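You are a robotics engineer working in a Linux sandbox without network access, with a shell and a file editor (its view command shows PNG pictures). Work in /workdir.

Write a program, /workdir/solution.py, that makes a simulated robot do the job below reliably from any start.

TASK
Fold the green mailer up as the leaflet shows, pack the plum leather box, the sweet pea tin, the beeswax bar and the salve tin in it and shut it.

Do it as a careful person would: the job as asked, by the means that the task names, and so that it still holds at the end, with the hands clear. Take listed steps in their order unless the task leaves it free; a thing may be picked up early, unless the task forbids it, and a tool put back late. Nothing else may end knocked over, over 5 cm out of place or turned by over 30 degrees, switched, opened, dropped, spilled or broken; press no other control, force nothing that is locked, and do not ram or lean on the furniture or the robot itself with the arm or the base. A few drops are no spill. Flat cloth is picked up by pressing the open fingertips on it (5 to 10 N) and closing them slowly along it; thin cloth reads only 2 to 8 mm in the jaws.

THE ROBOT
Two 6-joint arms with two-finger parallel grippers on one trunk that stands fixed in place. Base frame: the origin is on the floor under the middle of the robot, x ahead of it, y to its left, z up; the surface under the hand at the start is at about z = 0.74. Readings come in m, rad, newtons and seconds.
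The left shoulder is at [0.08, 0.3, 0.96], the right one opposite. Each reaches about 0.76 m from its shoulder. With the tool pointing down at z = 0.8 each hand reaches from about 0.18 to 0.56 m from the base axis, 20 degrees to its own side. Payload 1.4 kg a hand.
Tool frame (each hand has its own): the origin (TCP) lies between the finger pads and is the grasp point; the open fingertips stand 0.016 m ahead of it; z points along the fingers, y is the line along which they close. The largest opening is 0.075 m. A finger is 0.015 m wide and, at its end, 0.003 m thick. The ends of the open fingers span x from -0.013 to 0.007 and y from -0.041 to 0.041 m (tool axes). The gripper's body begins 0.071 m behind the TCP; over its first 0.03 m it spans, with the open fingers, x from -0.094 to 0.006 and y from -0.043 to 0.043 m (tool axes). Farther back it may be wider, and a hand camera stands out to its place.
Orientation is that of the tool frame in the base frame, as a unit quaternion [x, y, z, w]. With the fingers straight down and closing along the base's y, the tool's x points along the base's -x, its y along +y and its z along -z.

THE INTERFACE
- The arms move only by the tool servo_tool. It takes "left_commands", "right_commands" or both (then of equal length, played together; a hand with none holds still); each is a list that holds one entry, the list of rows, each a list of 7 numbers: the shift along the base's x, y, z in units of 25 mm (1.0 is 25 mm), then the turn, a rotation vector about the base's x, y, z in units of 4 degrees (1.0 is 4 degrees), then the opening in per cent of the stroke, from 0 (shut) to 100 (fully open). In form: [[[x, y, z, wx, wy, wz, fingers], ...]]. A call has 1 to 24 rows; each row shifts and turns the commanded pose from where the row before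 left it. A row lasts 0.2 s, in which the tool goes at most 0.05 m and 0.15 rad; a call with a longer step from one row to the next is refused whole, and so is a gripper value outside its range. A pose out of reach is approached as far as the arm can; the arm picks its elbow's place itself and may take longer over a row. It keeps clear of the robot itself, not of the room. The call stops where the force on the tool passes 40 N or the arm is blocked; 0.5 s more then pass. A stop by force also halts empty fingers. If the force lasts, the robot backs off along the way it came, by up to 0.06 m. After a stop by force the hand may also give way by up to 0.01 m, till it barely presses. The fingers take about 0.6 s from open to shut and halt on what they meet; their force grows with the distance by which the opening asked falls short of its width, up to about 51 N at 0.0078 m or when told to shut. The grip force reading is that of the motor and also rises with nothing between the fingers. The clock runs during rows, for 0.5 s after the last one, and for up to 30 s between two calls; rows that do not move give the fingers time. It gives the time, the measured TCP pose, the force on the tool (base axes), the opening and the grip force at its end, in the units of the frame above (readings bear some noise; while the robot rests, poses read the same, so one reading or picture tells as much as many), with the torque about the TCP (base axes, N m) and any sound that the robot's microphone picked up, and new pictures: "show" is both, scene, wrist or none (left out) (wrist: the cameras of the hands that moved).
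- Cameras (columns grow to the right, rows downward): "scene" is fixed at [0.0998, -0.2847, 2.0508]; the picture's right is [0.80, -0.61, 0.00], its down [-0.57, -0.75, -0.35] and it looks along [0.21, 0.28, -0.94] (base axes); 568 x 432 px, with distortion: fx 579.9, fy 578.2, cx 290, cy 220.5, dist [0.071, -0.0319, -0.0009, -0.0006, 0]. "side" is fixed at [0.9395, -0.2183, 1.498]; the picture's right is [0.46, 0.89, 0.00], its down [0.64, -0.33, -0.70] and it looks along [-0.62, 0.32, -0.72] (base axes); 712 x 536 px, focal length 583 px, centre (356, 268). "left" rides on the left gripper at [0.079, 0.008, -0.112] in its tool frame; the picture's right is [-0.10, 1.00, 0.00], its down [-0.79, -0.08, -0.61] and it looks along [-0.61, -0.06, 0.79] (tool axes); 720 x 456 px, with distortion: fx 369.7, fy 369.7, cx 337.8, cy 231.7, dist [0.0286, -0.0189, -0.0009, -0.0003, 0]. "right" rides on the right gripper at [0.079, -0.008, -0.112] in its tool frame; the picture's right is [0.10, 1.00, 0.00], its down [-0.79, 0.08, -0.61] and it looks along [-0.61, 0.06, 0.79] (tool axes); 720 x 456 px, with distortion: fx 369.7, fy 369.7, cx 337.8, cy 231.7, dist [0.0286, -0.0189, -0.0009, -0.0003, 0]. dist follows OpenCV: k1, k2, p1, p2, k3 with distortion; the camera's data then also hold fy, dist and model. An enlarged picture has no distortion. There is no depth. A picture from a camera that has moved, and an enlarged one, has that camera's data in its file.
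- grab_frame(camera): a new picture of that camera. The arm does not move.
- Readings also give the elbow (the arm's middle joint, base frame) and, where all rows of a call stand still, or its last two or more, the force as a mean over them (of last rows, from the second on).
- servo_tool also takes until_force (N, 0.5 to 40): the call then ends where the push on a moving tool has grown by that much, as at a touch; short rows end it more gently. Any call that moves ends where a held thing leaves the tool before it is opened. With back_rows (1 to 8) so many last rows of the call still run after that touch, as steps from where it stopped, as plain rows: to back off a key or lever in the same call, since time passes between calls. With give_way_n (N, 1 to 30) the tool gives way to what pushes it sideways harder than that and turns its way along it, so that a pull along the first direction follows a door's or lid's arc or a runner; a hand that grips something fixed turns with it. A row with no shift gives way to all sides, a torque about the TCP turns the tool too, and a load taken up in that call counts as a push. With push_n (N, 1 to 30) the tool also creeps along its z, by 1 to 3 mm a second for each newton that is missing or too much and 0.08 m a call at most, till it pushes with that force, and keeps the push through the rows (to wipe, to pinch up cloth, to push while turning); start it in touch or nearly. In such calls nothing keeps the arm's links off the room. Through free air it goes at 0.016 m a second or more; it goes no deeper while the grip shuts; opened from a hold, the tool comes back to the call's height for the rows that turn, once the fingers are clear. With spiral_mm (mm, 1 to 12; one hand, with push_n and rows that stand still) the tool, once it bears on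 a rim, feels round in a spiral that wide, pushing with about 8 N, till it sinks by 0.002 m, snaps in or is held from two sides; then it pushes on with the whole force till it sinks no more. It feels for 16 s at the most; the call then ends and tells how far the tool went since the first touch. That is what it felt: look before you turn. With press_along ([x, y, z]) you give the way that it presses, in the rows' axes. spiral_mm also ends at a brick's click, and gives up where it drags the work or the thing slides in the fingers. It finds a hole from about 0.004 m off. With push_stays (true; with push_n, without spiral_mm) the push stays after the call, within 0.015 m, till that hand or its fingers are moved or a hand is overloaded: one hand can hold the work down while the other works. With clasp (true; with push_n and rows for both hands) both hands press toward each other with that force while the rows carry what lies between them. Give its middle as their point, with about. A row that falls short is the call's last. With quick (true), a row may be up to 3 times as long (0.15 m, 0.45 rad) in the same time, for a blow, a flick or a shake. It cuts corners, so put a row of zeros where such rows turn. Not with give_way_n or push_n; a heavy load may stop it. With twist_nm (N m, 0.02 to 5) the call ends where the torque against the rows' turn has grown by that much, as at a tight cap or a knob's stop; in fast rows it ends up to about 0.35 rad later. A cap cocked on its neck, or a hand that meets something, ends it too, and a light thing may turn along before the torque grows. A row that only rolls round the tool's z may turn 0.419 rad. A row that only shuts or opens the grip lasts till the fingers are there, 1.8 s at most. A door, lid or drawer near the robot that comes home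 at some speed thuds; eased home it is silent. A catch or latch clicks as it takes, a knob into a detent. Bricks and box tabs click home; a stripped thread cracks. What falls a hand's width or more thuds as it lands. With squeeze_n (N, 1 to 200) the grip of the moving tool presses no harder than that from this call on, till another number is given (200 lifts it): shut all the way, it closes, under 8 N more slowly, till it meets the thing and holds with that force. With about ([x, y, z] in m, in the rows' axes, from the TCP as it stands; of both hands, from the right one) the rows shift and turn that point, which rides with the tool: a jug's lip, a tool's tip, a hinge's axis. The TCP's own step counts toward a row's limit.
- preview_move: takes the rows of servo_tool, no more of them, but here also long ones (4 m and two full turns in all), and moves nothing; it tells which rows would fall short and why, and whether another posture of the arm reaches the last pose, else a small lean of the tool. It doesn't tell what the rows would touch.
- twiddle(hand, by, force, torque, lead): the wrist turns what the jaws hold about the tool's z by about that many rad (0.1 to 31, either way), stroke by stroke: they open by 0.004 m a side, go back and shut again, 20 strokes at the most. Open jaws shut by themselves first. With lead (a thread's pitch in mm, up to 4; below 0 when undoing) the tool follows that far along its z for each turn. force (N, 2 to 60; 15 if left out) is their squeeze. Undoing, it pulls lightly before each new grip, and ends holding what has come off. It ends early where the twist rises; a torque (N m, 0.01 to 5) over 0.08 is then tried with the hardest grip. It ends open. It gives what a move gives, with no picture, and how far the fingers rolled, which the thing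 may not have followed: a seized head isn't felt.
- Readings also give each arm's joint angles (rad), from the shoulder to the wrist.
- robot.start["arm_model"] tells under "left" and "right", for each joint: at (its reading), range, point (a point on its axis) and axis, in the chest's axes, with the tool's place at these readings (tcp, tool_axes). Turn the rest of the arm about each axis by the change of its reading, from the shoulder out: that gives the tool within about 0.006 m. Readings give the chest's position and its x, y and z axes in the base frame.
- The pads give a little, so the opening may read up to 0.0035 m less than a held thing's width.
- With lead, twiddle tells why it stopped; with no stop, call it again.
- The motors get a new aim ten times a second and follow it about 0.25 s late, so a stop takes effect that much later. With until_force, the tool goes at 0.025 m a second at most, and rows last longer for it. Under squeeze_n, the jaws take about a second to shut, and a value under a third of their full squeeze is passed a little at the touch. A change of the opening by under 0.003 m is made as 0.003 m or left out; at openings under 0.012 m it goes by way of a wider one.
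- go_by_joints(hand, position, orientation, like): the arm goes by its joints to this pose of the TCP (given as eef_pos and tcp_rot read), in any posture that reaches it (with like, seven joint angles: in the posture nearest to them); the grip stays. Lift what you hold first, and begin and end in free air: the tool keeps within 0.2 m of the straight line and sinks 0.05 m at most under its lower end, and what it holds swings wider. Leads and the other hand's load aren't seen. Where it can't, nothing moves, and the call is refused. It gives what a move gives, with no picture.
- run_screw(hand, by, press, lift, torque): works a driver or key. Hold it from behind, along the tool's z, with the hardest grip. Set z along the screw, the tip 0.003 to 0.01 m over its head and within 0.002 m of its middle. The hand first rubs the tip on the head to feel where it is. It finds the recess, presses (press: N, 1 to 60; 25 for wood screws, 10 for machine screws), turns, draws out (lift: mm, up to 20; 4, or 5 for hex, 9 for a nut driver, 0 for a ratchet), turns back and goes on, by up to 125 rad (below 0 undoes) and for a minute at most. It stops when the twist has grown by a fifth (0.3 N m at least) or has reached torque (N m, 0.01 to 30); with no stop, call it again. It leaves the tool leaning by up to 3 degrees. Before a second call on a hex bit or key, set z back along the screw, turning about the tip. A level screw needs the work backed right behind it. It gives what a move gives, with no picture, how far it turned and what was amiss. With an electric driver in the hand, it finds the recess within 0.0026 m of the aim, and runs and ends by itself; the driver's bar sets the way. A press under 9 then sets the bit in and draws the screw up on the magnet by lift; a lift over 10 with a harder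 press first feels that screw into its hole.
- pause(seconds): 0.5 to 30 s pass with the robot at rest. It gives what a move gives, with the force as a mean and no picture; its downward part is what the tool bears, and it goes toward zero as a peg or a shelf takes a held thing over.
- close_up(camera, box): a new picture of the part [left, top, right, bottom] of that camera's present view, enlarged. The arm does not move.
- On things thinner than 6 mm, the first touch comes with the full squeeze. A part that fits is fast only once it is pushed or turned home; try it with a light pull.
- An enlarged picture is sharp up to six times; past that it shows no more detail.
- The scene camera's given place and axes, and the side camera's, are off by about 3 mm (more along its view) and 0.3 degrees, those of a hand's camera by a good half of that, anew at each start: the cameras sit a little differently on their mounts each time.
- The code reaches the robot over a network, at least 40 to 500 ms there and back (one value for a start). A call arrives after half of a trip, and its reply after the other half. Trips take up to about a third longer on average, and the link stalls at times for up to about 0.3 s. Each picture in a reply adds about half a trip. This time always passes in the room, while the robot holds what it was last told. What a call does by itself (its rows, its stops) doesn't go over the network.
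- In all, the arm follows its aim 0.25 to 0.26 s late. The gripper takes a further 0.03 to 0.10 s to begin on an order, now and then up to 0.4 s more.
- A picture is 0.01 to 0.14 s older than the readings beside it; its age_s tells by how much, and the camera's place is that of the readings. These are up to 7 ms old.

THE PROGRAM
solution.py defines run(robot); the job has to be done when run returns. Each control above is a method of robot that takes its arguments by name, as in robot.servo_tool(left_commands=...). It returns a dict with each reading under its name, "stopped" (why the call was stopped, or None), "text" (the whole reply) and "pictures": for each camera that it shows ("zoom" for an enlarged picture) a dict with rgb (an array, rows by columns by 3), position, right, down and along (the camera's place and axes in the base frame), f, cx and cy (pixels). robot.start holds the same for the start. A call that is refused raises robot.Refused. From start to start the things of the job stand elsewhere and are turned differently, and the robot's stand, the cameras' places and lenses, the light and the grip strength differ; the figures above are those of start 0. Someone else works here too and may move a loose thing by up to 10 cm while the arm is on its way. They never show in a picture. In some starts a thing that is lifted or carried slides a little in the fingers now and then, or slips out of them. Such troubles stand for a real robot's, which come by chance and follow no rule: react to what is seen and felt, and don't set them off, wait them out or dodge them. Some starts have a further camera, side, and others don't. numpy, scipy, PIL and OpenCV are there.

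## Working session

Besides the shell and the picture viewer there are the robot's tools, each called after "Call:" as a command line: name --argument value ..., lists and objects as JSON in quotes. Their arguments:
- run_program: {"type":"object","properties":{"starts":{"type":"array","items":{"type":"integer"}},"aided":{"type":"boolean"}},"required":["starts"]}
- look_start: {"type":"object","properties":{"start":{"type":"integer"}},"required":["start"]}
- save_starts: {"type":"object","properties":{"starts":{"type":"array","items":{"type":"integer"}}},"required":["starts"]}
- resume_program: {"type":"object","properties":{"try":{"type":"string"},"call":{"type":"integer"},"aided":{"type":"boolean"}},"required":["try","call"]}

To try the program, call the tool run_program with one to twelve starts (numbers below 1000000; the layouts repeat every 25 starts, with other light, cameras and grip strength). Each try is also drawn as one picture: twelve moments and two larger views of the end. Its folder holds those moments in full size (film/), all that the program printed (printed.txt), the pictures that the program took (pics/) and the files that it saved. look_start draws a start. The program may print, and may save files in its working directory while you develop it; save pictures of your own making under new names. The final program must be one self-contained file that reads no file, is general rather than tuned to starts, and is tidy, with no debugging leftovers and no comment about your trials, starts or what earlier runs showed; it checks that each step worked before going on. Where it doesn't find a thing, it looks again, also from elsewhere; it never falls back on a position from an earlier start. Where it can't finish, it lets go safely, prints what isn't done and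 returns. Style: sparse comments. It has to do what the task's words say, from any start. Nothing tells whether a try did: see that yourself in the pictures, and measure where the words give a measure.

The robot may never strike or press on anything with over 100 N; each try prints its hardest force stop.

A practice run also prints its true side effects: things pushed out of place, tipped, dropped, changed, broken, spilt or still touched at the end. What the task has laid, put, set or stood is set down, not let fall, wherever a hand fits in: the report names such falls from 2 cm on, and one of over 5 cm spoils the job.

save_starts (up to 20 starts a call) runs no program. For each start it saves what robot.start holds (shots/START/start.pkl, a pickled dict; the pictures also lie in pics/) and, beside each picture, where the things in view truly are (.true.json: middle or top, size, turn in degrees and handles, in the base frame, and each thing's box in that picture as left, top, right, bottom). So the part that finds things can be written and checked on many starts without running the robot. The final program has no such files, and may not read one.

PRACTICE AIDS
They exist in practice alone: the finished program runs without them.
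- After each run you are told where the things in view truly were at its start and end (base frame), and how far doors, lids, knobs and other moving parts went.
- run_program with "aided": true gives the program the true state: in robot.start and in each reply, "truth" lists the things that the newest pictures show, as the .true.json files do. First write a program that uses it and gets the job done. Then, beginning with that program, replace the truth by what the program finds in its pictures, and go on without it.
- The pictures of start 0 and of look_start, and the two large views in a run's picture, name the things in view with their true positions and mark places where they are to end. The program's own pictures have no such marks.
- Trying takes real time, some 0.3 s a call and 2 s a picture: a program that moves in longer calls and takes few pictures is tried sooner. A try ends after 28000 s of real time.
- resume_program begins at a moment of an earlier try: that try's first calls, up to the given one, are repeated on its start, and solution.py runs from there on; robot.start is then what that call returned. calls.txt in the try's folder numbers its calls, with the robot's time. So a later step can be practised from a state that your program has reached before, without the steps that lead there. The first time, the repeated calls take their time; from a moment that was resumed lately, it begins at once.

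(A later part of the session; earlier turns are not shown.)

```bash
cd /workdir; cat src/e_motion.py src/f_sight.py
```

```text
FLEX, BACKLASH = mm(1.3, 1.3, 1.3, 9, 14, 10), mm(2.7, 0.7, 0, 2.2, 1.8, 1.8)
FRICTION, FRICTION_RISE = mm(6.3, 9.5, 1, 9, 9, 9), mm(1.5, 1.6, 3.5, 6, 9, 6)
WRIST_LAG = np.array([0, 0, 0, 0.8, 0.8, 0.8])


def loads(hand, q, push, contact=TIP):
    """Torque on each joint from the arm's weight and from the fingertips' push."""
    T, points, axes = joint_frames(hand, q)
    masses = ((1.4, points[1:3].mean(0), 2), (1.0, points[2:4].mean(0), 3), (0.45, points[4], 4), (0.9, apply(T, (-0.03, 0, -0.09)), 6))
    weight = sum(9.81 * mass * np.cross(centre - points, axes)[:, 2] * (np.arange(6) < joints) for mass, centre, joints in masses)
    return weight - give(hand, q, push, contact) * STIFFNESS


def slack(load, way):
    """How far each link stands from where its motor reads."""
    return FLEX * load + BACKLASH * np.clip(4 * load - way * np.maximum(1 - np.abs(4 * load), 0), -1, 1)


class Aim:
    """A wanted true tool pose, with the jaws' opening and the force that the fingertips are to exert."""

    def __init__(self, T, gap=None, push=(0, 0, 0), rows=0.01):
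        self.T, self.gap, self.push, self.rows = T, gap, np.array(push, float), rows


class Arm:
    """Turns wanted poses into commands that allow for the joints' offsets, friction and softness."""

    contact = TIP

    def __init__(self, hand, reading, belief):
        self.hand, self.belief = hand, belief
        self.read(reading)
        self.restart(STROKE)

    def read(self, reading):
        self.q = np.delete(reading[self.hand + '_joint angles'], 2)
        self.gap = reading[self.hand + '_finger_gap']
        self.force = np.array(reading[self.hand + '_ft_force'])

    def restart(self, gap):
        self.way, self.trim, self.push = np.zeros(6), np.zeros(6), np.zeros(3)
        self.wanted, self.path = self.q, self.links
        self.sent, self.aim = joint_frames(self.hand, self.q)[0], Aim(self.T, gap)

    @property
    def links(self):
        return self.q + slack(loads(self.hand, self.q, self.push, self.contact), self.way)

    @property
    def T(self):
        return self.belief.tool(self.hand, self.links)

    def command(self, aim):
        """The joint angles that are wanted, and those to be asked for."""
        free = self.belief.joints(self.hand, aim.T)
        q = np.clip(free, Q_MIN + 0.02, Q_MAX - 0.02)
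        if np.any(q != free):
            aim = Aim(self.belief.tool(self.hand, q), aim.gap, aim.push)
        moved, load = q - self.path, loads(self.hand, q, aim.push, self.contact)
        self.way = np.clip(self.way + moved / 0.002, -1, 1)
        self.trim = self.trim * np.exp(-np.abs(moved) / 0.03)
        self.path, self.wanted, self.aim, self.push = q, q - slack(load, self.way), aim, aim.push
        return q, self.wanted + self.way * (FRICTION + FRICTION_RISE * np.abs(load)) + self.trim + give(self.hand, q, aim.push, self.contact)

    def correct(self):
        """Lean on each joint that has stuck short of its place."""
        miss = self.wanted - self.q
        off = np.abs(miss) > np.array([1.5, 1.5, 1.5, 3, 3, 8]) / 1000
        turned = off & (np.sign(miss) != self.way)
        self.trim = np.where(turned, 0, self.trim + off * np.clip(miss, -0.012, 0.012))
        self.way = np.where(off, np.sign(miss), self.way)

    def follow(self, aims):
        """The poses to ask for, with a lead for the wrist, which lags behind the other joints."""
        first = self.path
        path, asked = (np.array(part) for part in zip(*map(self.command, aims)))
        path = np.vstack([first, path, path[-1]])
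        asked += WRIST_LAG * (path[2:] - path[:-2]) / 2
        return joint_frames(self.hand, np.clip(asked, Q_MIN + 0.01, Q_MAX - 0.01))[0]

    def rows_to(self, T, gap, n):
        rows, self.sent = [row(self.sent, T, gap, n)] * n, T
        return rows


def row(A, B, gap, parts=1):
    shift, turn = (B[:3, 3] - A[:3, 3]) / 0.025, deg(rotvec(B[:3, :3] @ A[:3, :3].T)) / 4
    return [float(v) for v in (*shift / parts, *turn / parts, np.clip(100 * gap / STROKE, 0, 100))]


def spread(last, path, step, turn):
    """One aim a row along a list of aims, at an even pace."""
    aims = [last]
    for aim in path:
        aims.append(Aim(aim.T, aims[-1].gap if aim.gap is None else aim.gap, aim.push, aim.rows))
    lengths = [max(d / step, a / turn, np.linalg.norm(A.push - B.push) / 8, B.rows)
               for A, B in zip(aims, aims[1:]) for d, a in [distance(A.T, B.T)]]
    marks = np.r_[0, np.cumsum(lengths)]

    def at(share):
        k = min(np.searchsorted(marks, share * marks[-1] - 1e-9), len(lengths))
        A, B, t = aims[k - 1], aims[k], (share * marks[-1] - marks[k - 1]) / lengths[k - 1]
        return Aim(between(A.T, B.T, t), A.gap + t * (B.gap - A.gap), A.push + t * (B.push - A.push))

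    return marks[-1], at


class Rig:
    def __init__(self, robot):
        self.robot, self.belief, self.clicks = robot, Belief(), 0
        self.arms = {hand: Arm(hand, robot.start, self.belief) for hand in HANDS}

    def call(self, control, **arguments):
        reply = getattr(self.robot, control)(**arguments)
        self.clicks += ''.join(re.findall('heard:.*', reply['text'])).count('click')
        if 'left_joint angles' in reply:
            for arm in self.arms.values():
                arm.read(reply)
        return reply

    def move(self, paths, step=0.025, turn=0.11, rest=0, carrying=False, **options):
        """Take the hands together along their lists of aims."""
        saved = {hand: dict(vars(arm)) for hand, arm in self.arms.items()}
        paths = {hand: spread(self.arms[hand].aim, path, step, turn) for hand, path in paths.items()}
        count = int(np.ceil(max(length for length, _ in paths.values())))
        aims = {hand: [at(min(k / count, 1)) for k in range(1, count + rest + 2)] for hand, (_, at) in paths.items()}
        asked = {hand: self.arms[hand].follow(aims[hand]) for hand in paths}
        rows, sent, gaps = self.cut_up(asked, {hand: [aim.gap for aim in aims[hand]] for hand in paths})
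        if not self.allowed(sent, saved):
            for hand, arm in self.arms.items():
                vars(arm).update(saved[hand])
            raise TooNear('the arms would come too near each other')
        done = 0
        while done < len(sent['left']):
            reply = self.call('servo_tool', **{hand + '_commands': [r[done:done + 24]] for hand, r in rows.items()}, **options)
            if not carrying and 'left the tool' in (reply['stopped'] or ''):
                done = min(done + int(re.search(r'\d+', reply['stopped'])[0]), len(sent['left']) - 1)
                for hand in paths:
                    self.arms[hand].sent = joint_frames(hand, self.arms[hand].q)[0]
                rows, sent, gaps = self.cut_up({hand: sent[hand][done:] for hand in paths}, {hand: gaps[hand][done:] for hand in paths})
                done = 0
            elif reply['stopped'] or 'out of reach' in reply['text']:
                for hand in paths:
                    self.realign(hand)
                raise Stopped(f"a hand was held up ({reply['stopped'] or 'out of reach'})")
            else:
                done += 24

    def cut_up(self, asked, gaps):
        """Rows that are short enough, with the poses and openings that they lead to."""
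        rows, sent, openings = {hand: [] for hand in asked}, {hand: [] for hand in HANDS}, {hand: [] for hand in asked}
        for k in range(max(map(len, asked.values()))):
            n = int(np.ceil(max(max(d / 0.049, a / 0.148, 1) for hand in asked for d, a in [distance(self.arms[hand].sent, asked[hand][k])])))
            for hand in asked:
                rows[hand] += self.arms[hand].rows_to(asked[hand][k], gaps[hand][k], n)
                openings[hand] += [gaps[hand][k]] * n
            for hand, arm in self.arms.items():
                sent[hand] += [arm.sent] * n
        return rows, {hand: np.array(poses) for hand, poses in sent.items()}, openings

    def allowed(self, sent, saved):
        """Where the way is tight, ask the robot whether it would follow it."""
        balls = {hand: body(hand, solve_joints(hand, poses), self.arms[hand].aim.gap, COARSE) for hand, poses in sent.items()}
        room = apart(*balls.values())
        for X, radii in balls.values():
            room = np.minimum(room, stand_room(X, radii))
        tight = [k for k in np.argsort(room)[:8] if room[k] < 0.012]
        if not tight:
            return True
        rows = {}
        for hand, poses in sent.items():
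            picked = [saved[hand]['sent'], *poses[sorted({*tight, *range(0, max(tight), len(poses) // 15 + 1)})]]
            rows[hand + '_commands'] = [[row(A, B, self.arms[hand].aim.gap) for A, B in zip(picked, picked[1:])]]
        return 'fall short' not in self.call('preview_move', **rows)['text']

    def realign(self, hand):
        """Make the place where a hand has stopped its commanded one."""
        arm = self.arms[hand]
        T = joint_frames(hand, arm.q)[0]
        with suppress(self.robot.Refused):
            self.call('go_by_joints', hand=hand, position=T[:3, 3].tolist(), orientation=Rot.from_matrix(T[:3, :3]).as_quat().tolist())
        arm.restart(arm.aim.gap)
        arm.sent = T

    def settle(self, hands, within=0.002, tries=2):
        for _ in range(tries):
            late = [hand for hand in hands if distance(self.arms[hand].T, self.arms[hand].aim.T)[0] > within]
            if not late:
                return
            for hand in late:
                self.arms[hand].correct()
            self.move({hand: [self.arms[hand].aim] for hand in late})


class Sight(Rig):
    """Keeps the belief up to date from pictures."""

    def __init__(self, robot):
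        super().__init__(robot)
        self.things, self.packed, self.cargo, self.fixed, self.tables, self.dropped = {}, {}, {}, {}, {}, set()
        self.home, self.edge, self.bounds, self.tries = None, None, mm(245, 275, 440, 355), Counter()

    def view(self, camera, picture):
        view = View(camera, picture, self.arms.get(camera))
        self.belief.aim(view)
        balls = [body(hand, arm.links + self.belief[hand + ' joints'], arm.gap, FINE) for hand, arm in self.arms.items()]
        view.hide([(apply(self.belief.trunk, X[0]), radii) for X, radii in balls], list(self.things.values()))
        view.balance(self.tables.get(camera, TABLE_COLOUR))
        self.tables[camera] = view.table
        return view

    def grab(self, camera):
        return self.view(camera, self.call('grab_frame', camera=camera)['pictures'][camera])

    def zoom(self, camera, points):
        """An enlarged view of these points by a fixed camera."""
        whole = self.fixed[camera]
        uv, size = whole.project(points), np.array(whole.shape[::-1])
        half = np.clip((np.ptp(uv, axis=0) / size).max() + 0.06, 0.17, 1) * size / 2
        middle = np.clip((uv.min(0) + uv.max(0)) / 2, half, size - half)
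        box = [int(v) for v in (*(middle - half), *(middle + half))]
        return self.view(camera, self.call('close_up', camera=camera, box=box)['pictures']['zoom'])

    def outline(self):
        return np.concatenate([apply(T, PANELS[name].spots[::6]) for name, T in self.belief.poses().items()])

    def look(self, cameras=None, folds=()):
        """Refit the mailer to new pictures, after a search over the angles of the folds named; returns the pictures and how many edges fit."""
        views = [self.grab(camera) if camera in HANDS else self.zoom(camera, self.outline())
                 for camera in cameras or (*self.fixed, *HANDS)]
        tally = self.belief.refit(views, folds)
        for name, T in self.packed.items():
            self.things[name] = self.belief.M @ T, ITEMS[name].half
        return views, sum(tally.values())

    def glance(self, hand):
        """Look from one hand, or with all cameras if that doesn't show the mailer as expected."""
        saved = self.belief.x.copy(), self.belief.P.copy()
        if poor(self.look([hand])[1]):
            self.belief.x, self.belief.P = saved
            self.look()

    def review(self, fold=None, *loose):
        """Look at what a stroke has done to this fold and may have done to others."""
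        self.belief.loosen('place', (0.002, 0.002, 0.015))
        for name in loose:
            self.belief.loosen(name, rad(4))
        self.look(folds=[fold] if fold else [])

    def zooms(self, middle, span):
        return (self.zoom(camera, middle + CORNERS * (*np.broadcast_to(span, 2), 0.01)) for camera in self.fixed)

    def sighting(self, name, view, around, span):
        """The likeness and the pose of what looks most like an item, away from the others."""
        taken = [box for other, box in self.things.items() if other != name]
        return max((ITEMS[name].locate(view, around, span, flipped, taken) for flipped in {False, name in self.dropped}), key=lambda found: found[0])

    def record(self, name, T):
        """Note where an item is; it counts as packed if it lies in the box and leaves room for the wings and the tuck."""
        self.things[name] = T, ITEMS[name].half
        self.packed.pop(name, None)
        x, y, _ = apply(inv(self.belief.M) @ T, ITEMS[name].rim).T
        if self.belief.locked and x.min() > -0.062 and x.max() < 0.07 and np.abs(y).max() < 0.097:
            self.packed[name] = inv(self.belief.M) @ T

    def spot(self, name, views, around, span, least):
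        """Note an item's place from the first of these views that shows it."""
        for view in views:
            score, T = self.sighting(name, view, around, span)
            log('   spot', name, view.camera, round(float(score), 2), self.item_error(name, T))
            if score > least:
                self.record(name, T)
                return True
        return False
```

```bash
cd /workdir; sed -n 1,330p src/g_work.py
```

```text
def facing(z, x):
    z = unit(z)
    x = unit(x - z * (z @ x))
    return np.c_[x, np.cross(z, x), z]


def by_tip(R, point, tip=TIP):
    return pose(R, point - R @ tip)


def upright(most):
    return ORIENTATIONS[-ORIENTATIONS[:, 2, 2] > np.cos(rad(most))]


def crease(fold, angle, rest):
    """About the torque that holds a crease at this angle."""
    return PANELS[fold].length * (0.75 + angle / 400) * min((angle - rest) / (12 + 0.8 * max(rest, 0)), 1)


def rest_after(angle):
    return 0.58 * (angle - 12)


DIRECTIONS = np.array([unit(d) for d in product((-1, -0.4, 0, 0.4, 1), repeat=3) if max(map(abs, d)) == 1])
HOLD, CLAMP, BRIDGE, SQUEEZE, SPAN = 20, 14, 22, 28, 0.07
ROUTES = ((0.02, 12), (0.008, 150), (0.002, 150))
# Rolling a side: angles of its two top creases, the fingertip's place on the inner wall, tilt, push, drag, the outer finger's place.
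ROLL = ((23, 9, 36, 11, 2, 0.5, 200), (30, 9, 26, 11, 3, 1, 200), (55, 9, 24, 11, 3.6, 0.5, 200), (80, 10, 24, 12, 4.3, 0.5, 200),
        (95, 18, 24, 12, 4.6, 1, 132), (93, 42, 29, 9, 4.3, 2, 126), (92, 62, 38, 4, 3.5, 2, 118), (90, 77, 46, 0, 3, 2, 115),
        (90, 84, 49, 0, 1, 1, 114))
SIDES = {hand: [f'{hand} {name}' for name in ('outer', 'top', 'inner')] for hand in HANDS}
HOLDING = np.array([rot(EZ, rad(turn)) @ DOWN @ rot(EY, rad(lean)) for turn in range(0, 360, 30) for lean in (-12, 0, 12, 24)])
PARKED = {hand: Aim(pose(facing(-EZ, np.array([-0.5, s, 0])), (0.31, 0.3 * s, 0.93)), 0.04) for hand, s in SIDE.items()}


class Plan:
    """A stroke of one hand from a free entry on, with the pose in which the other hand holds the mailer down."""

    def __init__(self, cost, hand, entry, path, hold=None):
        self.cost, self.hand, self.entry, self.path, self.hold = cost, hand, entry, path, hold


class Key:
    """A moment of a stroke across a crease. The fingertip's place and its push are given outward and up."""

    def __init__(self, state, tip, tilt, gap, push):
        self.state, self.tip, self.tilt, self.gap, self.push = state, np.array(tip), tilt, gap, push


def dearer(plan, by):
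    if plan:
        plan.cost += by
    return plan


def cheapest(plans, good=10):
    """The first plan that is good enough, else the best, else None."""
    found = []
    for plan in filter(None, plans):
        found.append(plan)
        if plan.cost < good:
            break
    return min(found, key=lambda plan: plan.cost, default=None)


def best_plan(plans, what, good=10):
    plan = cheapest(plans, good)
    if not plan:
        raise NoPlan(f'no hand can get at the {what}')
    return plan


class Hands(Sight):
    """Travel through free space, and holding the mailer.

    The holding hand either presses it down, or has a grip: on an 'ear', the 'front', both 'ears', a 'side' or the 'back'."""

    holding, grip, way_out = None, None, None

    def fences(self):
        """Boxes round the leaflet and the neighbouring workplace; an item that lies there shows that they end sooner."""
        for T, _ in self.things.values():
            x, y, _ = T[:3, 3] - self.home
            if x > 0.3 and abs(y) > 0.12:
                self.bounds[int(y > 0)] = min(self.bounds[int(y > 0)], abs(y) - 0.06)
            self.bounds[2] = max(self.bounds[2], 0.075 - y)
            self.bounds[3] = max(self.bounds[3], (0.055 - y) * (x > 0.16))
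        right, left, far, near = self.bounds
        leaflet = pose(rot(EY, rad(27)), self.home + 0.335 * EX) @ pose(p=(0.1, (left - right) / 2, 0.1))
        neighbours = [(pose(p=self.home + (x + 0.4, -0.2 - y, 0)), np.array([0.4, 0.2, height]))
                      for x, y, height in ((-0.3, far, 0.15), (0.19, near, 0.045), (0.28, near, 0.11))]
        return [(leaflet, np.array([0.1, (left + right) / 2, 0.26])), *neighbours]

    def space(self, changes=None, without=()):
        panels = {name: T for name, T in self.belief.poses(changes).items() if name not in without}
        return Space(self.belief.joints, panels, self.fences() + [box for name, box in self.things.items() if name not in without], self.cargo)

    def grips(self, hand):
        return self.holding == hand and self.grip is not None

    def hold(self, hand, way_out, grip=None):
        self.let_go()
        self.holding, self.way_out, self.grip = hand, way_out, grip

    def room(self, hand, changes=None, without=(), alone=False):
        """The space of a working hand, beside the other one where that grips a wall or is to be parked."""
        other, space = OTHER[hand], self.space(changes, without)
        aim = self.arms[other].aim if self.grips(other) else PARKED[other] if alone else None
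        return space.beside(other, aim.T, aim.gap, aim.push) if aim else space

    def way(self, hand, start, goal, space):
        """Aims along a clear way. The jaws change their opening on the way, or else travel with the smaller one."""
        wide, small = (choice((start, goal), key=lambda aim: aim.gap) for choice in (max, min))
        choices = [{start.gap, goal.gap}]
        if wide.gap > small.gap and all(space.cost(hand, wide.T[None], gap)[0] < 30 for gap in steps(small.gap, wide.gap, 0.01)[:-1]):
            choices.append({small.gap})
        for ask, gaps in product(ROUTES, choices):
            poses = route(hand, start.T, goal.T, gaps, space, *ask)
            if poses:
                near = sum(space.cost(hand, np.array(poses), max(gaps), extra) > 30 for extra in (0.022, 0.04, 0.06))
                pace = 0.45 + 0.3 * np.max([np.pad(near, 2)[k:k + len(poses)] for k in (1, 2, 3)], 0)
                first, last = (gap if gap in gaps else small.gap for gap in (start.gap, goal.gap))
                way = [Aim(T, last if k > len(poses) // 3 else first, rows=pace[k]) for k, T in enumerate(poses)]
                return [Aim(start.T, first, rows=3)] * int(first != start.gap) + way + [Aim(goal.T, goal.gap, rows=0.01 if last == goal.gap else 3)]

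    def ways(self, goals):
        """Clear ways for the hands, taken in the order given, or None."""
        now, ways, alone = {hand: arm.aim for hand, arm in self.arms.items()}, {}, self.space()
        for hand, goal in goals.items():
            other = now[OTHER[hand]]
            space = alone.beside(OTHER[hand], other.T, other.gap, other.push)
            if space.cost(hand, goal.T[None], goal.gap)[0] > alone.cost(hand, goal.T[None], goal.gap)[0] + TIGHT:
                return None
            ways[hand], now[hand] = self.way(hand, now[hand], goal, space), goal
            if not ways[hand]:
                return None
        return ways

    def together(self, ways):
        balls = []
        for hand, way in ways.items():
            at = spread(self.arms[hand].aim, way, 0.045, 0.135)[1]
            balls.append(body(hand, solve_joints(hand, np.array([at(t).T for t in np.arange(1, 20) / 20])), STROKE, COARSE))
        return apart(*balls).min() > ARM_MARGIN

    def arrange(self, goals, last=False):
        """Bring the hands to these aims through free space."""
        goals = {hand: goal for hand, goal in goals.items()
                 if max(*distance(self.arms[hand].aim.T, goal.T), abs(self.arms[hand].aim.gap - goal.gap)) > 1e-4}
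        if not goals:
            return
        if self.holding in goals:
            self.let_go()
        ways = self.ways(goals) or len(goals) > 1 and self.ways(dict(reversed(goals.items())))
        if not ways:
            if last:
                raise Failure('there is no clear way for the hands')
            self.arrange({hand: Aim(PARKED[hand].T, 0) if hand in self.cargo else PARKED[hand]
                          for hand in HANDS if hand in goals or not self.grips(hand)}, True)
            return self.arrange(goals, True)
        for batch in [ways] if len(ways) > 1 and self.together(ways) else [dict([way]) for way in ways.items()]:
            self.move(batch, 0.045, 0.135, carrying=bool(self.cargo))

    def alone(self, hand, goal):
        """Bring a hand to this aim, and the other out of its way unless it has a grip."""
        other = OTHER[hand]
        self.arrange({hand: goal} if self.grips(other) else {other: PARKED[other], hand: goal})

    def way_off(self, hand, T, gap, space):
        """The nearest free pose to which a hand gets straight from where it touches."""
        lengths = np.arange(0.007, 0.08, 0.007)
        poses = pose(p=DIRECTIONS[:, None] * lengths[:, None]) @ T
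        pierced = space.pierced(hand, np.concatenate([[[T]] * len(poses), poses], 1), gap)
        best = np.argsort(space.cost(hand, poses[:, 1], gap, 0.009) + 1e4 * pierced[:, 3])[:36]
        poses = poses[best]
        cost = space.cost(hand, poses.reshape(-1, 4, 4), gap, 0.009).reshape(poses.shape[:2]) + 1e4 * pierced[best]
        total = np.cumsum(cost, 1) / 4 + 6 * cost + 400 * lengths + 3 * (poses[:, -1:, :3, 3] - T[:3, 3]) @ T[:3, 2] / lengths[-1]
        return poses[:, 2:].reshape(-1, 4, 4)[total[:, 2:].argmin()]

    def holder(self, hand, names, spaces, points, pushes):
        """The best pose in which an open hand holds the mailer down against these pushes, its lack of room and its drawbacks."""
        M, poses = self.belief.M, self.belief.poses()
        grid = np.array([(x, y, CARD) for x in np.arange(-0.05, 0.26, 0.025) for y in np.arange(-0.224, 0.23, 0.032)])
        T = M @ by_tip(HOLDING[None], grid[:, None]).reshape(-1, 4, 4)
        if self.holding == hand:
            T = np.r_[T, [self.arms[hand].aim.T]]
        for jaw in (1, -1):
            tips = T[:, :3] @ (0, jaw * SPAN / 2, TIP[2], 1)
            T = T[np.min([PANELS[name].beyond(apply(inv(poses[name]), tips)[:, :2]) for name in names], 0) < -0.009]
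        twist = np.abs(np.cross(T[:, None, :3, 3] - points, pushes)[..., 2]).max(1)
        wish = (twist / 0.12) ** 2 + (deg(np.arccos(-T[:, 2, 2])) / 8) ** 2 + 4 * np.any(T != self.arms[hand].aim.T, (1, 2))
        strokes = np.stack([pose(p=0.03 * EZ) @ T] + [T] * len(spaces), 1)
        best, worst = choose(hand, strokes, [Station(spaces[0], SPAN)] + [Station(space, SPAN, -HOLD * EZ) for space in spaces], wish)
        return T[best], worst, wish[best]

    def held(self, cost, hand, entry, path, states, supports=('floor',)):
        """The plan for a stroke through these states with a hold by the other hand, or None."""
        if self.grips(OTHER[hand]):
            return Plan(cost, hand, entry, path)
        spaces = [self.space(state).beside(hand, aim.T, aim.gap, aim.push) for state, aim in zip(states, path)]
        points, pushes = np.array([apply(aim.T, TIP) for aim in path]), np.array([aim.push for aim in path])
        hold, tight, drawback = self.holder(OTHER[hand], supports, spaces, points, pushes)
        log('   plan', hand, round(cost), round(tight), round(drawback, 1), (apply(inv(self.belief.M), hold[:3, 3]) * 1000).round())
        return Plan(cost + tight + drawback, hand, entry, path, hold) if tight < TIGHT else None

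    def begin(self, plan):
        """Go to the plan's entry, hold the mailer down, look from close by and move the plan to where the mailer is seen."""
        other, before = OTHER[plan.hand], self.belief.M
        if plan.hold is None:
            self.alone(plan.hand, plan.entry)
        elif self.holding == other and np.all(plan.hold == self.arms[other].aim.T):
            self.arrange({plan.hand: plan.entry})
        else:
            self.arrange({plan.hand: plan.entry, other: Aim(shifted(plan.hold, 0.03 * EZ), SPAN)})
        if plan.hold is not None and self.holding != other:
            self.arrange({other: Aim(shifted(plan.hold, 0.03 * EZ), SPAN)})
            self.move({other: [Aim(shifted(plan.hold, 0.009 * EZ))]}, 0.012)
            self.touch({other: [Aim(plan.hold), Aim(plan.hold, SPAN, -2 * EZ, 3), Aim(plan.hold, SPAN, -HOLD * EZ)]})
            self.hold(other, 0.03 * EZ)
        self.glance(plan.hand)
        shift, turn = distance(self.belief.M, before)
        if shift > 0.012 or turn > rad(5):
            raise Failure('the mailer has moved')
        change = self.belief.M @ inv(before)
        return [Aim(change @ aim.T, aim.gap, change[:3, :3] @ aim.push) for aim in plan.path]

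    def touch(self, paths):
        """A slow move into contact; a force stop at the first touch is no harm."""
        try:
            self.move(paths, 0.003)
        except Stopped:
            self.move(paths, 0.002)

    def let_go(self):
        hand = self.holding
        if hand:
            T, self.holding, self.grip = self.arms[hand].aim.T, None, None
            if self.arms[hand].aim.gap < 0.005:
                self.move({hand: [Aim(T, push=-EZ / 2)]})
                self.arms[hand].contact = TIP
                self.move({hand: [Aim(T, min(self.arms[hand].gap + 0.024, STROKE))]}, squeeze_n=200)
                self.move({hand: [Aim(shifted(T, self.way_out))]}, 0.018)
            else:
                self.move({hand: [Aim(T, push=-2 * EZ), Aim(shifted(T, 0.005 * EZ), rows=1.5), Aim(shifted(T, self.way_out))]}, 0.02)
            self.arms[hand].contact = TIP

    def slide(self, goal):
        """Drag the mailer to this pose by the wall that is gripped, if the hand can."""
        hand, M = self.holding, self.belief.M
        places = [between(M, goal, share) for share in steps(0, 1, 0.25)]
        path = np.array([place @ inv(M) @ self.arms[hand].aim.T for place in places])
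        costs = [self.room(hand, {'floor': place}, PANELS, True).cost(hand, T[None], 0.01, push=-CLAMP * EZ)[0] for place, T in zip(places, path)]
        log('   slide', hand, np.round(costs))
        if max(costs) < costs[0] + TIGHT:
            self.arrange({OTHER[hand]: PARKED[OTHER[hand]]})
            self.move({hand: [Aim(T, 0, -1.5 * EZ) for T in path]}, 0.012, 0.06)
            self.move({hand: [Aim(path[-1], 0, -CLAMP * EZ, 3)]})
            self.way_out = goal[:3, :3] @ M[:3, :3].T @ self.way_out
            self.belief.put(goal, 0.006)
            self.look()

    def creased(self, fold, angle):
        self.belief.set(fold, max(self.belief[fold][0], rad(rest_after(angle))), rad(4 + angle / 25))


class Work(Hands):
    """The strokes that fold the card."""

    def edge_keys(self, fold, name, spot, way, finger, angles, force, depth, tilt, gap, bend=()):
        """Keys that push a panel's edge up; force, depth, tilt and gap are tables over the angle."""
        keys, start, sunk = [], angles[0], None
        for angle in angles:
            state = {fold: angle, **{other: max(self.belief.angles[other], min(0.8 * (angle - start), most)) for other, most in zip(bend, (24, 11))}}
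            edge = apply(panel_poses(np.eye(4), {**self.belief.angles, **state})[name], spot)
            u, z, sunk = edge @ way, edge[2], min(edge[2], 0.015) if sunk is None else sunk
            push, deep, lean, wide = (np.interp(angle, *table) for table in (force, depth, tilt, gap))
            need = crease(fold, angle, start)
            lift = max((need - push * z) / max(u - PANELS[fold].point @ way, 0.01), -0.3 * push)
            deep, lean = max(deep / 1000, sunk), rad(lean)
            u += (finger < 0) * (0.003 + 0.107 * deep) - deep * np.sin(lean)
            keys.append(Key(state, (u, max(z - deep * np.cos(lean), 0)), deg(lean), wide / 1000, (-push, lift)))
        return keys

    def plan_across(self, hand, way, finger, keys, places, leans, touched, supports=('floor',), signs=(1, -1)):
        """The best stroke through the keys by the outer (1) or the inner (-1) finger.

        Places along the crease and pairs of first and last sideways leans come with what each costs."""
        M, first = self.belief.M, keys[0]
        out, along = M[:3, :3] @ way, M[:3, :3] @ np.cross(EZ, way)
        keys = [Key(first.state, first.tip + offset, first.tilt, first.gap, (0, 0)) for offset in ((0.011, 0.035), (0.011, 0))] + keys
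        shares = np.clip((np.array([max(key.state.values()) + sum(key.state.values()) for key in keys]) - 50) / 90, 0, 1)
        strokes, wish = [], []
        for (place, dislike), sign, (start, end, strain) in product(places, signs, leans):
            strokes.append([])
            wish.append(dislike + strain)
            for key, share in zip(keys, shares):
                lean = start + share * (end - start)
                R = rot(along, rad(key.tilt)) @ rot(out, rad(lean)) @ facing(-EZ, sign * along)
                tip = TIP + (0.006 * np.clip(-sign * lean / 4, -1, 1) * (1 - share), finger * sign * key.gap / 2, 0)
                strokes[-1].append(by_tip(R, M[:3, 3] + key.tip[0] * out + place * along + key.tip[1] * EZ, tip))
        pushes = [key.push[0] * out + key.push[1] * EZ for key in keys]
        stations = [Station(self.room(hand, key.state, touched * (k > 1)), key.gap, push) for k, (key, push) in enumerate(zip(keys, pushes))]
        best, worst = choose(hand, np.array(strokes), stations, wish)
        log('   across', hand, round(worst), round(wish[best], 1), str(list(product(places, signs, leans))[best]).replace('np.float64', ''))
        if worst < TIGHT:
            entry, *path = (Aim(T, key.gap, push) for T, key, push in zip(strokes[best], keys, pushes))
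            return self.held(worst + wish[best], hand, entry, path, [key.state for key in keys[1:]], supports)

    def meet(self, plan):
        """Set a finger against the edge; returns the rest of the stroke, moved to where the edge was felt."""
        hand, (beside, edge, *arc) = plan.hand, self.begin(plan)
        out = unit(beside.T[:3, 3] - edge.T[:3, 3])
        down = -2 * EZ * (apply(beside.T, TIP)[2] < TABLE_Z + 0.006)
        self.move({hand: [Aim(shifted(beside.T, 0.008 * EZ))]}, 0.012)
        self.settle([hand], 0.004)
        self.touch({hand: [Aim(beside.T, push=down)]})
        if not down.any():
            return [edge, *arc]
        self.move({hand: [Aim(edge.T, push=0.75 * down), Aim(edge.T, push=edge.push + down / 2)]}, 0.005)
        miss = self.arms[hand].T[:3, 3] - edge.T[:3, 3]
        log('   miss', (miss @ self.belief.M[:3, :3] * 1000).round(1))
        if abs(miss @ out) < 0.011:
            return [Aim(shifted(aim.T, miss), aim.gap, aim.push) for aim in arc]

    def leave(self, hand, out):
        T = self.arms[hand].aim.T
        self.move({hand: [Aim(shifted(T, d * out + h * EZ)) for d, h in ((0.003, 0), (0.014, 0.012), (0.014, 0.03))]}, 0.015)
```

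```bash
cd /workdir; sed -n 331,606p src/g_work.py
```

```text
    def plan_pry(self, hand, wall):
        ear, way = f'{hand} {wall} ear', SIDE[hand] * EY
        keys = self.edge_keys(ear, ear, 0.1666 * way, way, 1, steps(0, 44, 9), ((0, 44), (5, 4.4)), ([0], [0]), ([0], [5]), ([0], [50]))
        places = [(SIDE[hand] * PANELS[wall].axis[1] * x, 0) for x in mm(88, 96, 104)]
        return self.plan_across(hand, way, 1, keys, places, [(a, a, (a / 3) ** 2) for a in range(-12, 13, 4)], [ear], ('floor', wall))

    def pry(self, plan):
        """Lift a flat panel by the friction of a finger pad against its edge."""
        arc = self.meet(plan)
        if arc:
            self.move({plan.hand: arc}, 0.009)
            self.report()
        self.leave(plan.hand, SIDE[plan.hand] * self.belief.M[:3, 1])

    def plan_grip(self, hand):
        """A grip on the front wall, from its present slant to upright."""
        M, s, now = self.belief.M, SIDE[hand], self.belief.angles['front']
        axis, angles = (PANELS['front'].point, EY), steps(max(now, min(now + 25, 62)), 87, 12)
        strokes, wish = [], []
        for y, lean in product((45, 60, 75), (8, 16, 24)):
            upright = by_tip(rot(EX, -s * rad(lean)) @ facing(-EZ, s * EY), mm(-66.5, s * y, 41))
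            arc = [hinge(*axis, rad(a - 90)) @ upright for a in angles]
            first = by_tip(arc[0][:3, :3], apply(hinge(*axis, rad(now - 90)) @ upright, TIP))
            strokes.append(M @ [shifted(first, -0.05 * first[:3, 2]), first, *arc])
            wish.append(((y - 60) / 10) ** 2 + ((lean - 16) / 5) ** 2)
        stations = [Station(self.room(hand, None, without, True), 0.04) for without in ([], ['front'])]
        stations += [Station(self.space({'front': a}, ['front']), 0, -CLAMP * EZ * (a > 86)) for a in angles]
        best, worst = choose(hand, np.array(strokes), stations, wish)
        log('   grip', hand, round(worst), best)
        if worst < TIGHT:
            entry, first, *arc = strokes[best]
            return Plan(worst, hand, Aim(entry, 0.04), [Aim(first, 0.04)] + [Aim(T, 0, -3 * EZ) for T in arc])

    def grip_front(self, plan):
        """Grip the front wall and stand it upright; this hand then holds the mailer."""
        hand, (first, shut, *arc) = plan.hand, self.begin(plan)
        self.move({hand: [Aim(shifted(first.T, -0.03 * first.T[:3, 2]))]}, 0.012)
        self.settle([hand], 0.004)
        self.move({hand: [first]}, 0.012)
        self.move({hand: [Aim(first.T, 0.018), Aim(shut.T, 0, -EZ, 3)]}, rest=2, squeeze_n=40)
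        self.let_go()
        self.arrange({OTHER[hand]: PARKED[OTHER[hand]]}, True)
        self.move({hand: arc + [Aim(arc[-1].T, 0, -CLAMP * EZ)]}, 0.008, 0.06)
        self.hold(hand, -0.045 * arc[-1].T[:3, 2], 'front')
        self.belief.set('front', rad(87), rad(3))

    def plan_bridge(self, hand):
        """The open fingers' slanted edges laid across both ears of one side, which holds the front and the back upright."""
        s, ear, now = SIDE[hand], f'{hand} back ear', self.belief.angles['back']
        angles, ears, gap = steps(now, 92, 10), [ear, f'{hand} front ear'], 0.067
        frames = [self.belief.poses({'back': a})[ear] for a in angles]
        options, strokes = list(product((36, 40, 45, 50), (-0.01, 0, 0.012), (-10, 0, 10))), []
        for lean, along, turn in options:
            R = self.belief.M[:3, :3] @ rot(EZ, rad(turn)) @ rot(EX, -s * rad(lean)) @ facing(-EZ, -s * EY)
            bar = SLANT + along * unit((-88, 0, -73)) + EY * np.sign(R[:, 1] @ self.belief.M[:3, 0]) * (gap / 2 + 0.0025)
            path = [by_tip(R, apply(frame, mm(129.5, s * 134, 1.4)), bar) for frame in frames]
            strokes.append([shifted(path[0], 0.03 * EZ), *path])
        pushes = [-crease('back', a, now - 3) / 0.029 * frame[:3, 0] for a, frame in zip(angles, frames)]
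        stations = [Station(self.room(hand), gap)] + [Station(self.room(hand, {'back': a}, ears), gap, push) for a, push in zip(angles, pushes)]
        stations[-1].push = -BRIDGE * EZ
        best, worst = choose(hand, np.array(strokes), stations, [((lean - 41) / 4) ** 2 + (along / 0.008) ** 2 + (turn / 4) ** 2 for lean, along, turn in options])
        log('   bridge', hand, round(worst), options[best])
        if worst < TIGHT:
            entry, *path = strokes[best]
            return Plan(worst, hand, Aim(entry, gap), [Aim(T, gap, push) for T, push in zip(path, pushes)])

    def bridge(self, plan):
        hand, path = plan.hand, self.begin(plan)
        self.arms[hand].contact = SLANT
        self.move({hand: [Aim(shifted(path[0].T, 0.008 * EZ))]}, 0.012)
        self.settle([hand], 0.004)
        self.move({hand: path + [Aim(path[-1].T, push=-BRIDGE * EZ, rows=3)]}, 0.006)
        self.report()
        self.hold(hand, 0.03 * EZ, 'ears')
        self.draw_walls()

    def draw_walls(self):
        """Close the jaws that bridge the ears a little, which draws the front and the back inward."""
        aim = self.arms[self.holding].aim
        self.move({self.holding: [Aim(aim.T, aim.gap - 0.007, aim.push, 3)]})
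        for wall in ('front', 'back'):
            self.belief.set(wall, rad(90), rad(2))
        self.review()

    def plan_flap(self, hand, force, tilt):
        outer, top, inner = SIDES[hand]
        way = SIDE[hand] * EY
        keys = self.edge_keys(outer, inner, 0.2483 * way, way, 1, (0, 4, 9, 16, 24, 33, 44, 56), ((10, 35, 60), (force, 2.8, 1.5)),
                              ((24, 56), (0, 12)), ([0], [tilt]), ([0], [60]), (top, inner))
        leans = [(-SIDE[hand] * a, -SIDE[hand] * b, (a / 3) ** 2 + ((b - a) / 12) ** 2) for a in range(-4, 13, 4) for b in range(-8, 33, 8)]
        return self.plan_across(hand, way, 1, keys, [(x, 0) for x in mm(-16, -8, 0, 8, 16)], leans, SIDES[hand])

    def plan_side(self, hand):
        outer, top, inner = SIDES[hand]
        way = SIDE[hand] * EY
        keys = self.edge_keys(outer, inner, 0.2483 * way, way, -1, steps(self.belief.angles[outer], 80, 12), ((35, 60), (2.2, 1.4)),
                              ([0], [24]), ([0], [11]), ((35, 70), (52, 70)), (top, inner))
        for first, second, radius, tilt, force, drag, outside in ROLL:
            state = {outer: 90, top: first, inner: second}
            frame = panel_poses(np.eye(4), state)[inner]
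            tip = apply(frame, (0.1831 + radius / 1000) * way)
            u, push = tip @ way + 0.003 * (first < 70), force * frame[:3, 2] + drag * frame[:3, :3] @ way
            keys.append(Key(state, (u, tip[2]), tilt, min(outside / 1000 - u, 0.07), (min(push @ way, 0), push[2])))
        places = [(-SIDE[hand] * x, ((x - 0.012) / 0.008) ** 2) for x in mm(4, 12, 20)]
        leans = [(-SIDE[hand] * a, -SIDE[hand] * b, ((b - a) / 12) ** 2 + ((b - 42) / 3) ** 2) for a in range(0, 33, 8) for b in (39, 42, 45)]
        return self.plan_across(hand, way, -1, keys, places, leans, [outer, top, inner, f'{hand} front ear', f'{hand} back ear'], signs=[SIDE[hand]])

    def roll_side(self, plan):
        """Pry a side up, roll its inner wall over and squeeze it home; this hand then grips the side."""
        hand, arc = plan.hand, self.meet(plan)
        out = SIDE[hand] * self.belief.M[:3, 1]
        if not arc:
            return self.leave(hand, out)
        self.move({hand: arc[:-4]}, 0.012)
        self.report()
        self.move({hand: arc[-4:]}, 0.007)
        self.report()
        self.seat(hand)

    def pinch(self, hand, squeeze):
        """Shut the jaws on a side wall; returns the pose into which the wall has drawn them."""
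        arm, across = self.arms[hand], self.belief.M[:3, 1]
        self.move({hand: [Aim(arm.aim.T, 0)]}, rest=2, squeeze_n=squeeze)
        return shifted(arm.aim.T, across * ((arm.T - arm.aim.T)[:3, 3] @ across))

    def seat(self, hand):
        """Pinch a rolled side shut and press its tabs home with the palm; this hand then grips the side."""
        arm, clicks = self.arms[hand], self.clicks
        for name, angle in zip(SIDES[hand], (90, 90, 80)):
            self.belief.set(name, rad(angle), rad(4))
        T = arm.aim.T
        try:
            for force in (14, 26, 30, 30):
                T = self.pinch(hand, 50) if force > 14 else T
                self.report()
                low, arm.contact = shifted(T, (TABLE_Z + 0.075 - apply(T, PALM)[2]) * EZ), PALM
                self.bear(hand, [Aim(T, 0, rows=2), Aim(low, 0, -10 * EZ, 4)], force, squeeze_n=6)
                self.report()
                if self.clicks >= clicks + 2:
                    break
                self.move({hand: [Aim(low, 0, -2 * EZ), Aim(T, 0, rows=2)]})
        finally:
            if self.clicks == clicks:
                arm.contact = TIP
                self.move({hand: [Aim(T, 0.04, rows=3), Aim(shifted(T, 0.03 * EZ)), Aim(shifted(T, 0.1 * EZ), SPAN)]}, 0.015, squeeze_n=200)
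                for name in SIDES[hand]:
                    self.belief.set(name, rad(rest_after(90)), rad(10))
            else:
                self.belief.lock(SIDES[hand])
        if self.clicks > clicks:
            self.move({hand: [Aim(low, 0, -CLAMP * EZ, 3)]}, squeeze_n=30)
            self.hold(hand, 0.075 * EZ, 'side')

    def bear(self, hand, path, force, **options):
        """Follow a path and press down at its end, with as much of this force as the other arm leaves room for."""
        while True:
            try:
                return self.move({hand: path + [Aim(path[-1].T, push=-force * EZ, rows=0.25 * force - 2)]}, 0.004, rest=2, **options)
            except TooNear:
                force -= 4
                if force < 12:
                    raise

    def plan_astride(self, hand):
        """The open jaws lowered over a folded side wall."""
        options = list(product((42, 34, 50, 26, 58), (-12, -24, 0, -36)))
        poses = self.belief.M @ np.array([by_tip(rot(EY, -rad(lean)) @ DOWN, mm(x, SIDE[hand] * 104.5, 42)) for lean, x in options])
        strokes = np.stack([pose(p=0.05 * EZ) @ poses, poses, poses], 1)
        stations = [Station(self.room(hand), 0.036), Station(self.room(hand, None, SIDES[hand]), 0.036),
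                    Station(self.space(None, SIDES[hand] + [f'{hand} wing']), 0.01, -CLAMP * EZ)]
        best, worst = choose(hand, strokes, stations, [abs(lean - 41) / 5 + abs(x + 14) / 10 for lean, x in options])
        log('   astride', hand, round(worst), options[best])
        if worst < TIGHT:
            return Plan(worst, hand, Aim(strokes[best, 0], 0.036), [Aim(poses[best], 0.036)])

    def grip_side(self, hand):
        """Hold the box by a side wall."""
        if not (self.holding == hand and self.grip == 'side'):
            self.let_go()
            aim, = self.begin(best_plan([self.plan_astride(hand)], 'side wall'))
            self.move({hand: [Aim(shifted(aim.T, 0.04 * EZ), rows=2), aim]}, 0.012)
            T = self.pinch(hand, 35)
            self.hold(hand, 0.05 * EZ, 'side')
            if self.arms[hand].gap < 0.004:
                self.let_go()
                raise Failure('the grip missed the side wall')
            self.move({hand: [Aim(T, 0, -CLAMP * EZ, 3)]})

    def plan_hoist(self, hand, wall, states):
        """A grip on both edges of a raised ear that takes its wall through these states."""
        s, frames = SIDE[hand], np.array([self.belief.poses(state)[wall] for state in states])
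        options = list(product((1, -1), range(-8, 49, 8)))
        grips = [by_tip(rot(EX, -s * rad(lean)) @ facing(-EZ, x * EY), mm(-100 * PANELS[wall].axis[1], s * (133 - lean / 6), 3.3 + 0.1 * abs(lean)))
                 for x, lean in options]
        strokes = np.array([[frames[0] @ shifted(T, 0.04 * EZ), *(frames @ T), frames[-1] @ T @ pose(p=-0.025 * EZ)] for T in grips])
        stations = [Station(self.room(hand, alone=True), STROKE)]
        stations += [Station(self.room(hand, state, [f'{hand} {wall} ear'], True), 0.064) for state in states + states[-1:]]
        best, worst = choose(hand, strokes, stations, [(lean / 12) ** 2 for _, lean in options])
        log('   hoist', hand, wall, round(max(state[wall] for state in states)), round(worst), options[best])
        if worst < TIGHT:
            entry, *path, _ = strokes[best]
            plan = Plan(worst, hand, Aim(entry, STROKE), [Aim(T, STROKE, -1.3 * EZ) for T in path])
            plan.states = states
            return plan

    def hoist(self, plan):
        hand, (grip, *arc) = plan.hand, self.begin(plan)
        up = unit((plan.entry.T - plan.path[0].T)[:3, 3])
        self.move({hand: [Aim(shifted(grip.T, 0.022 * up))]}, 0.012)
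        self.settle([hand], 0.003)
        self.move({hand: [Aim(shifted(grip.T, 0.007 * up))]}, 0.008)
        self.touch({hand: [Aim(grip.T, push=-EZ)]})
        self.move({hand: [Aim(grip.T, 0, -EZ)]}, rest=2, squeeze_n=SQUEEZE)
        self.hold(hand, -0.04 * grip.T[:3, 2], 'ear')
        if self.arms[hand].gap < 0.05:
            raise Failure('the grip missed the ear')
        self.move({hand: [Aim(B.T, 0, B.push, 0.01 + 3 * np.allclose(A.T, B.T)) for A, B in zip((grip, *arc), arc)]}, 0.01, 0.08)
        self.way_out = -0.04 * arc[-1].T[:3, 2]
        self.report()

    def behind(self, hand, names, spot, frame):
        """Puts the shut fingers, however they are turned, against the panels' outer face with their tips at the spot."""
        centres, radii, jaws = FINE[hand]
        near = (jaws != 0) & (centres[:, 2] > -0.03)
        centres, radii = centres[near] - TIP, radii[near]

        def place(R):
            X = centres @ R.transpose(0, 2, 1) @ frame[:3, :3]
            flat = (X[..., :2] + spot[:2]).reshape(-1, 2)
            over = np.min([PANELS[name].beyond(flat) for name in names], 0).reshape(X.shape[:2]) < 0.003
            sink = np.where(over, X[..., 2] + radii, 0).max(1)
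            points = apply(frame, spot) - sink[:, None] * frame[:3, 2]
            return by_tip(R, points), (sink / 0.003) ** 2 + 8 * (1 + R[:, 2, 2]) ** 2 + 4 * (1 - R[:, :, 2] @ frame[:3, 2])

        return place

    def plan_push(self, hand, names, spots, states, supports=('floor',), press=0):
        frames = [self.belief.poses(state)[names[0]] for state in states]
        spots, stations, other = np.broadcast_to(spots, (len(states), 3)), [], OTHER[hand]
        for k, (state, frame, spot) in enumerate(zip(states, frames, spots)):
            fold, angle = next(iter(state.items()))
            lever = np.linalg.norm(np.cross(spot - PANELS[fold].point, PANELS[fold].axis))
            push = crease(fold, angle, states[0][fold]) / lever * frame[:3, 2] - press * (k == len(states) - 1) * EZ
            stations.append(Station(self.room(hand, state), 0, push, self.behind(hand, names, spot, frame)))
        path, worst = steer(hand, stations)
        for again in (True, False):
            if worst > TIGHT:
                log('   steer', hand, worst)
                return None
            aims = [Aim(T, 0, station.push) for T, station in zip(path, stations)]
            plan = self.held(worst, hand, None, aims, states, supports)
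            if plan:
                space = self.room(hand) if plan.hold is None else self.space().beside(other, plan.hold, SPAN, -HOLD * EZ)
                plan.entry, plan.states = Aim(self.way_off(hand, path[0], 0, space), 0), states
                return plan
            if again:
                points, pushes = np.array([T[:3, 3] for T in path]), np.array([station.push for station in stations])
                guess = [station.space.beside(hand, by_tip(facing(f[:3, 2] * 0.3 - EZ - 0.7 * SIDE[hand] * EY, -EX), p), 0)
                         for station, f, p in zip(stations, frames, points)]
                hold = self.holder(other, supports, guess, points, pushes)[0]
                for station in stations:
                    station.space = station.space.beside(other, hold, SPAN, -HOLD * EZ)
                path, worst = steer(hand, stations)

    def push(self, plan):
        """Fold through the plan's states with shut fingertips."""
        hand, path = plan.hand, self.begin(plan)
        self.move({hand: path[:1]}, 0.008)
        self.move({hand: path[1:]}, 0.014)
        self.report()
        fold, angle = next(iter(plan.states[-1].items()))
        self.creased(fold, angle)
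        rests, other = self.belief.angles, self.arms[OTHER[hand]].aim
        back = [aim.T for aim, state in zip(path, plan.states) if state[fold] > rests[fold] - 25]
        off = self.way_off(hand, back[0], 0, self.space().beside(OTHER[hand], other.T, other.gap, other.push))
        self.move({hand: [Aim(T) for T in back[::-1] + [off]]}, 0.025)
```

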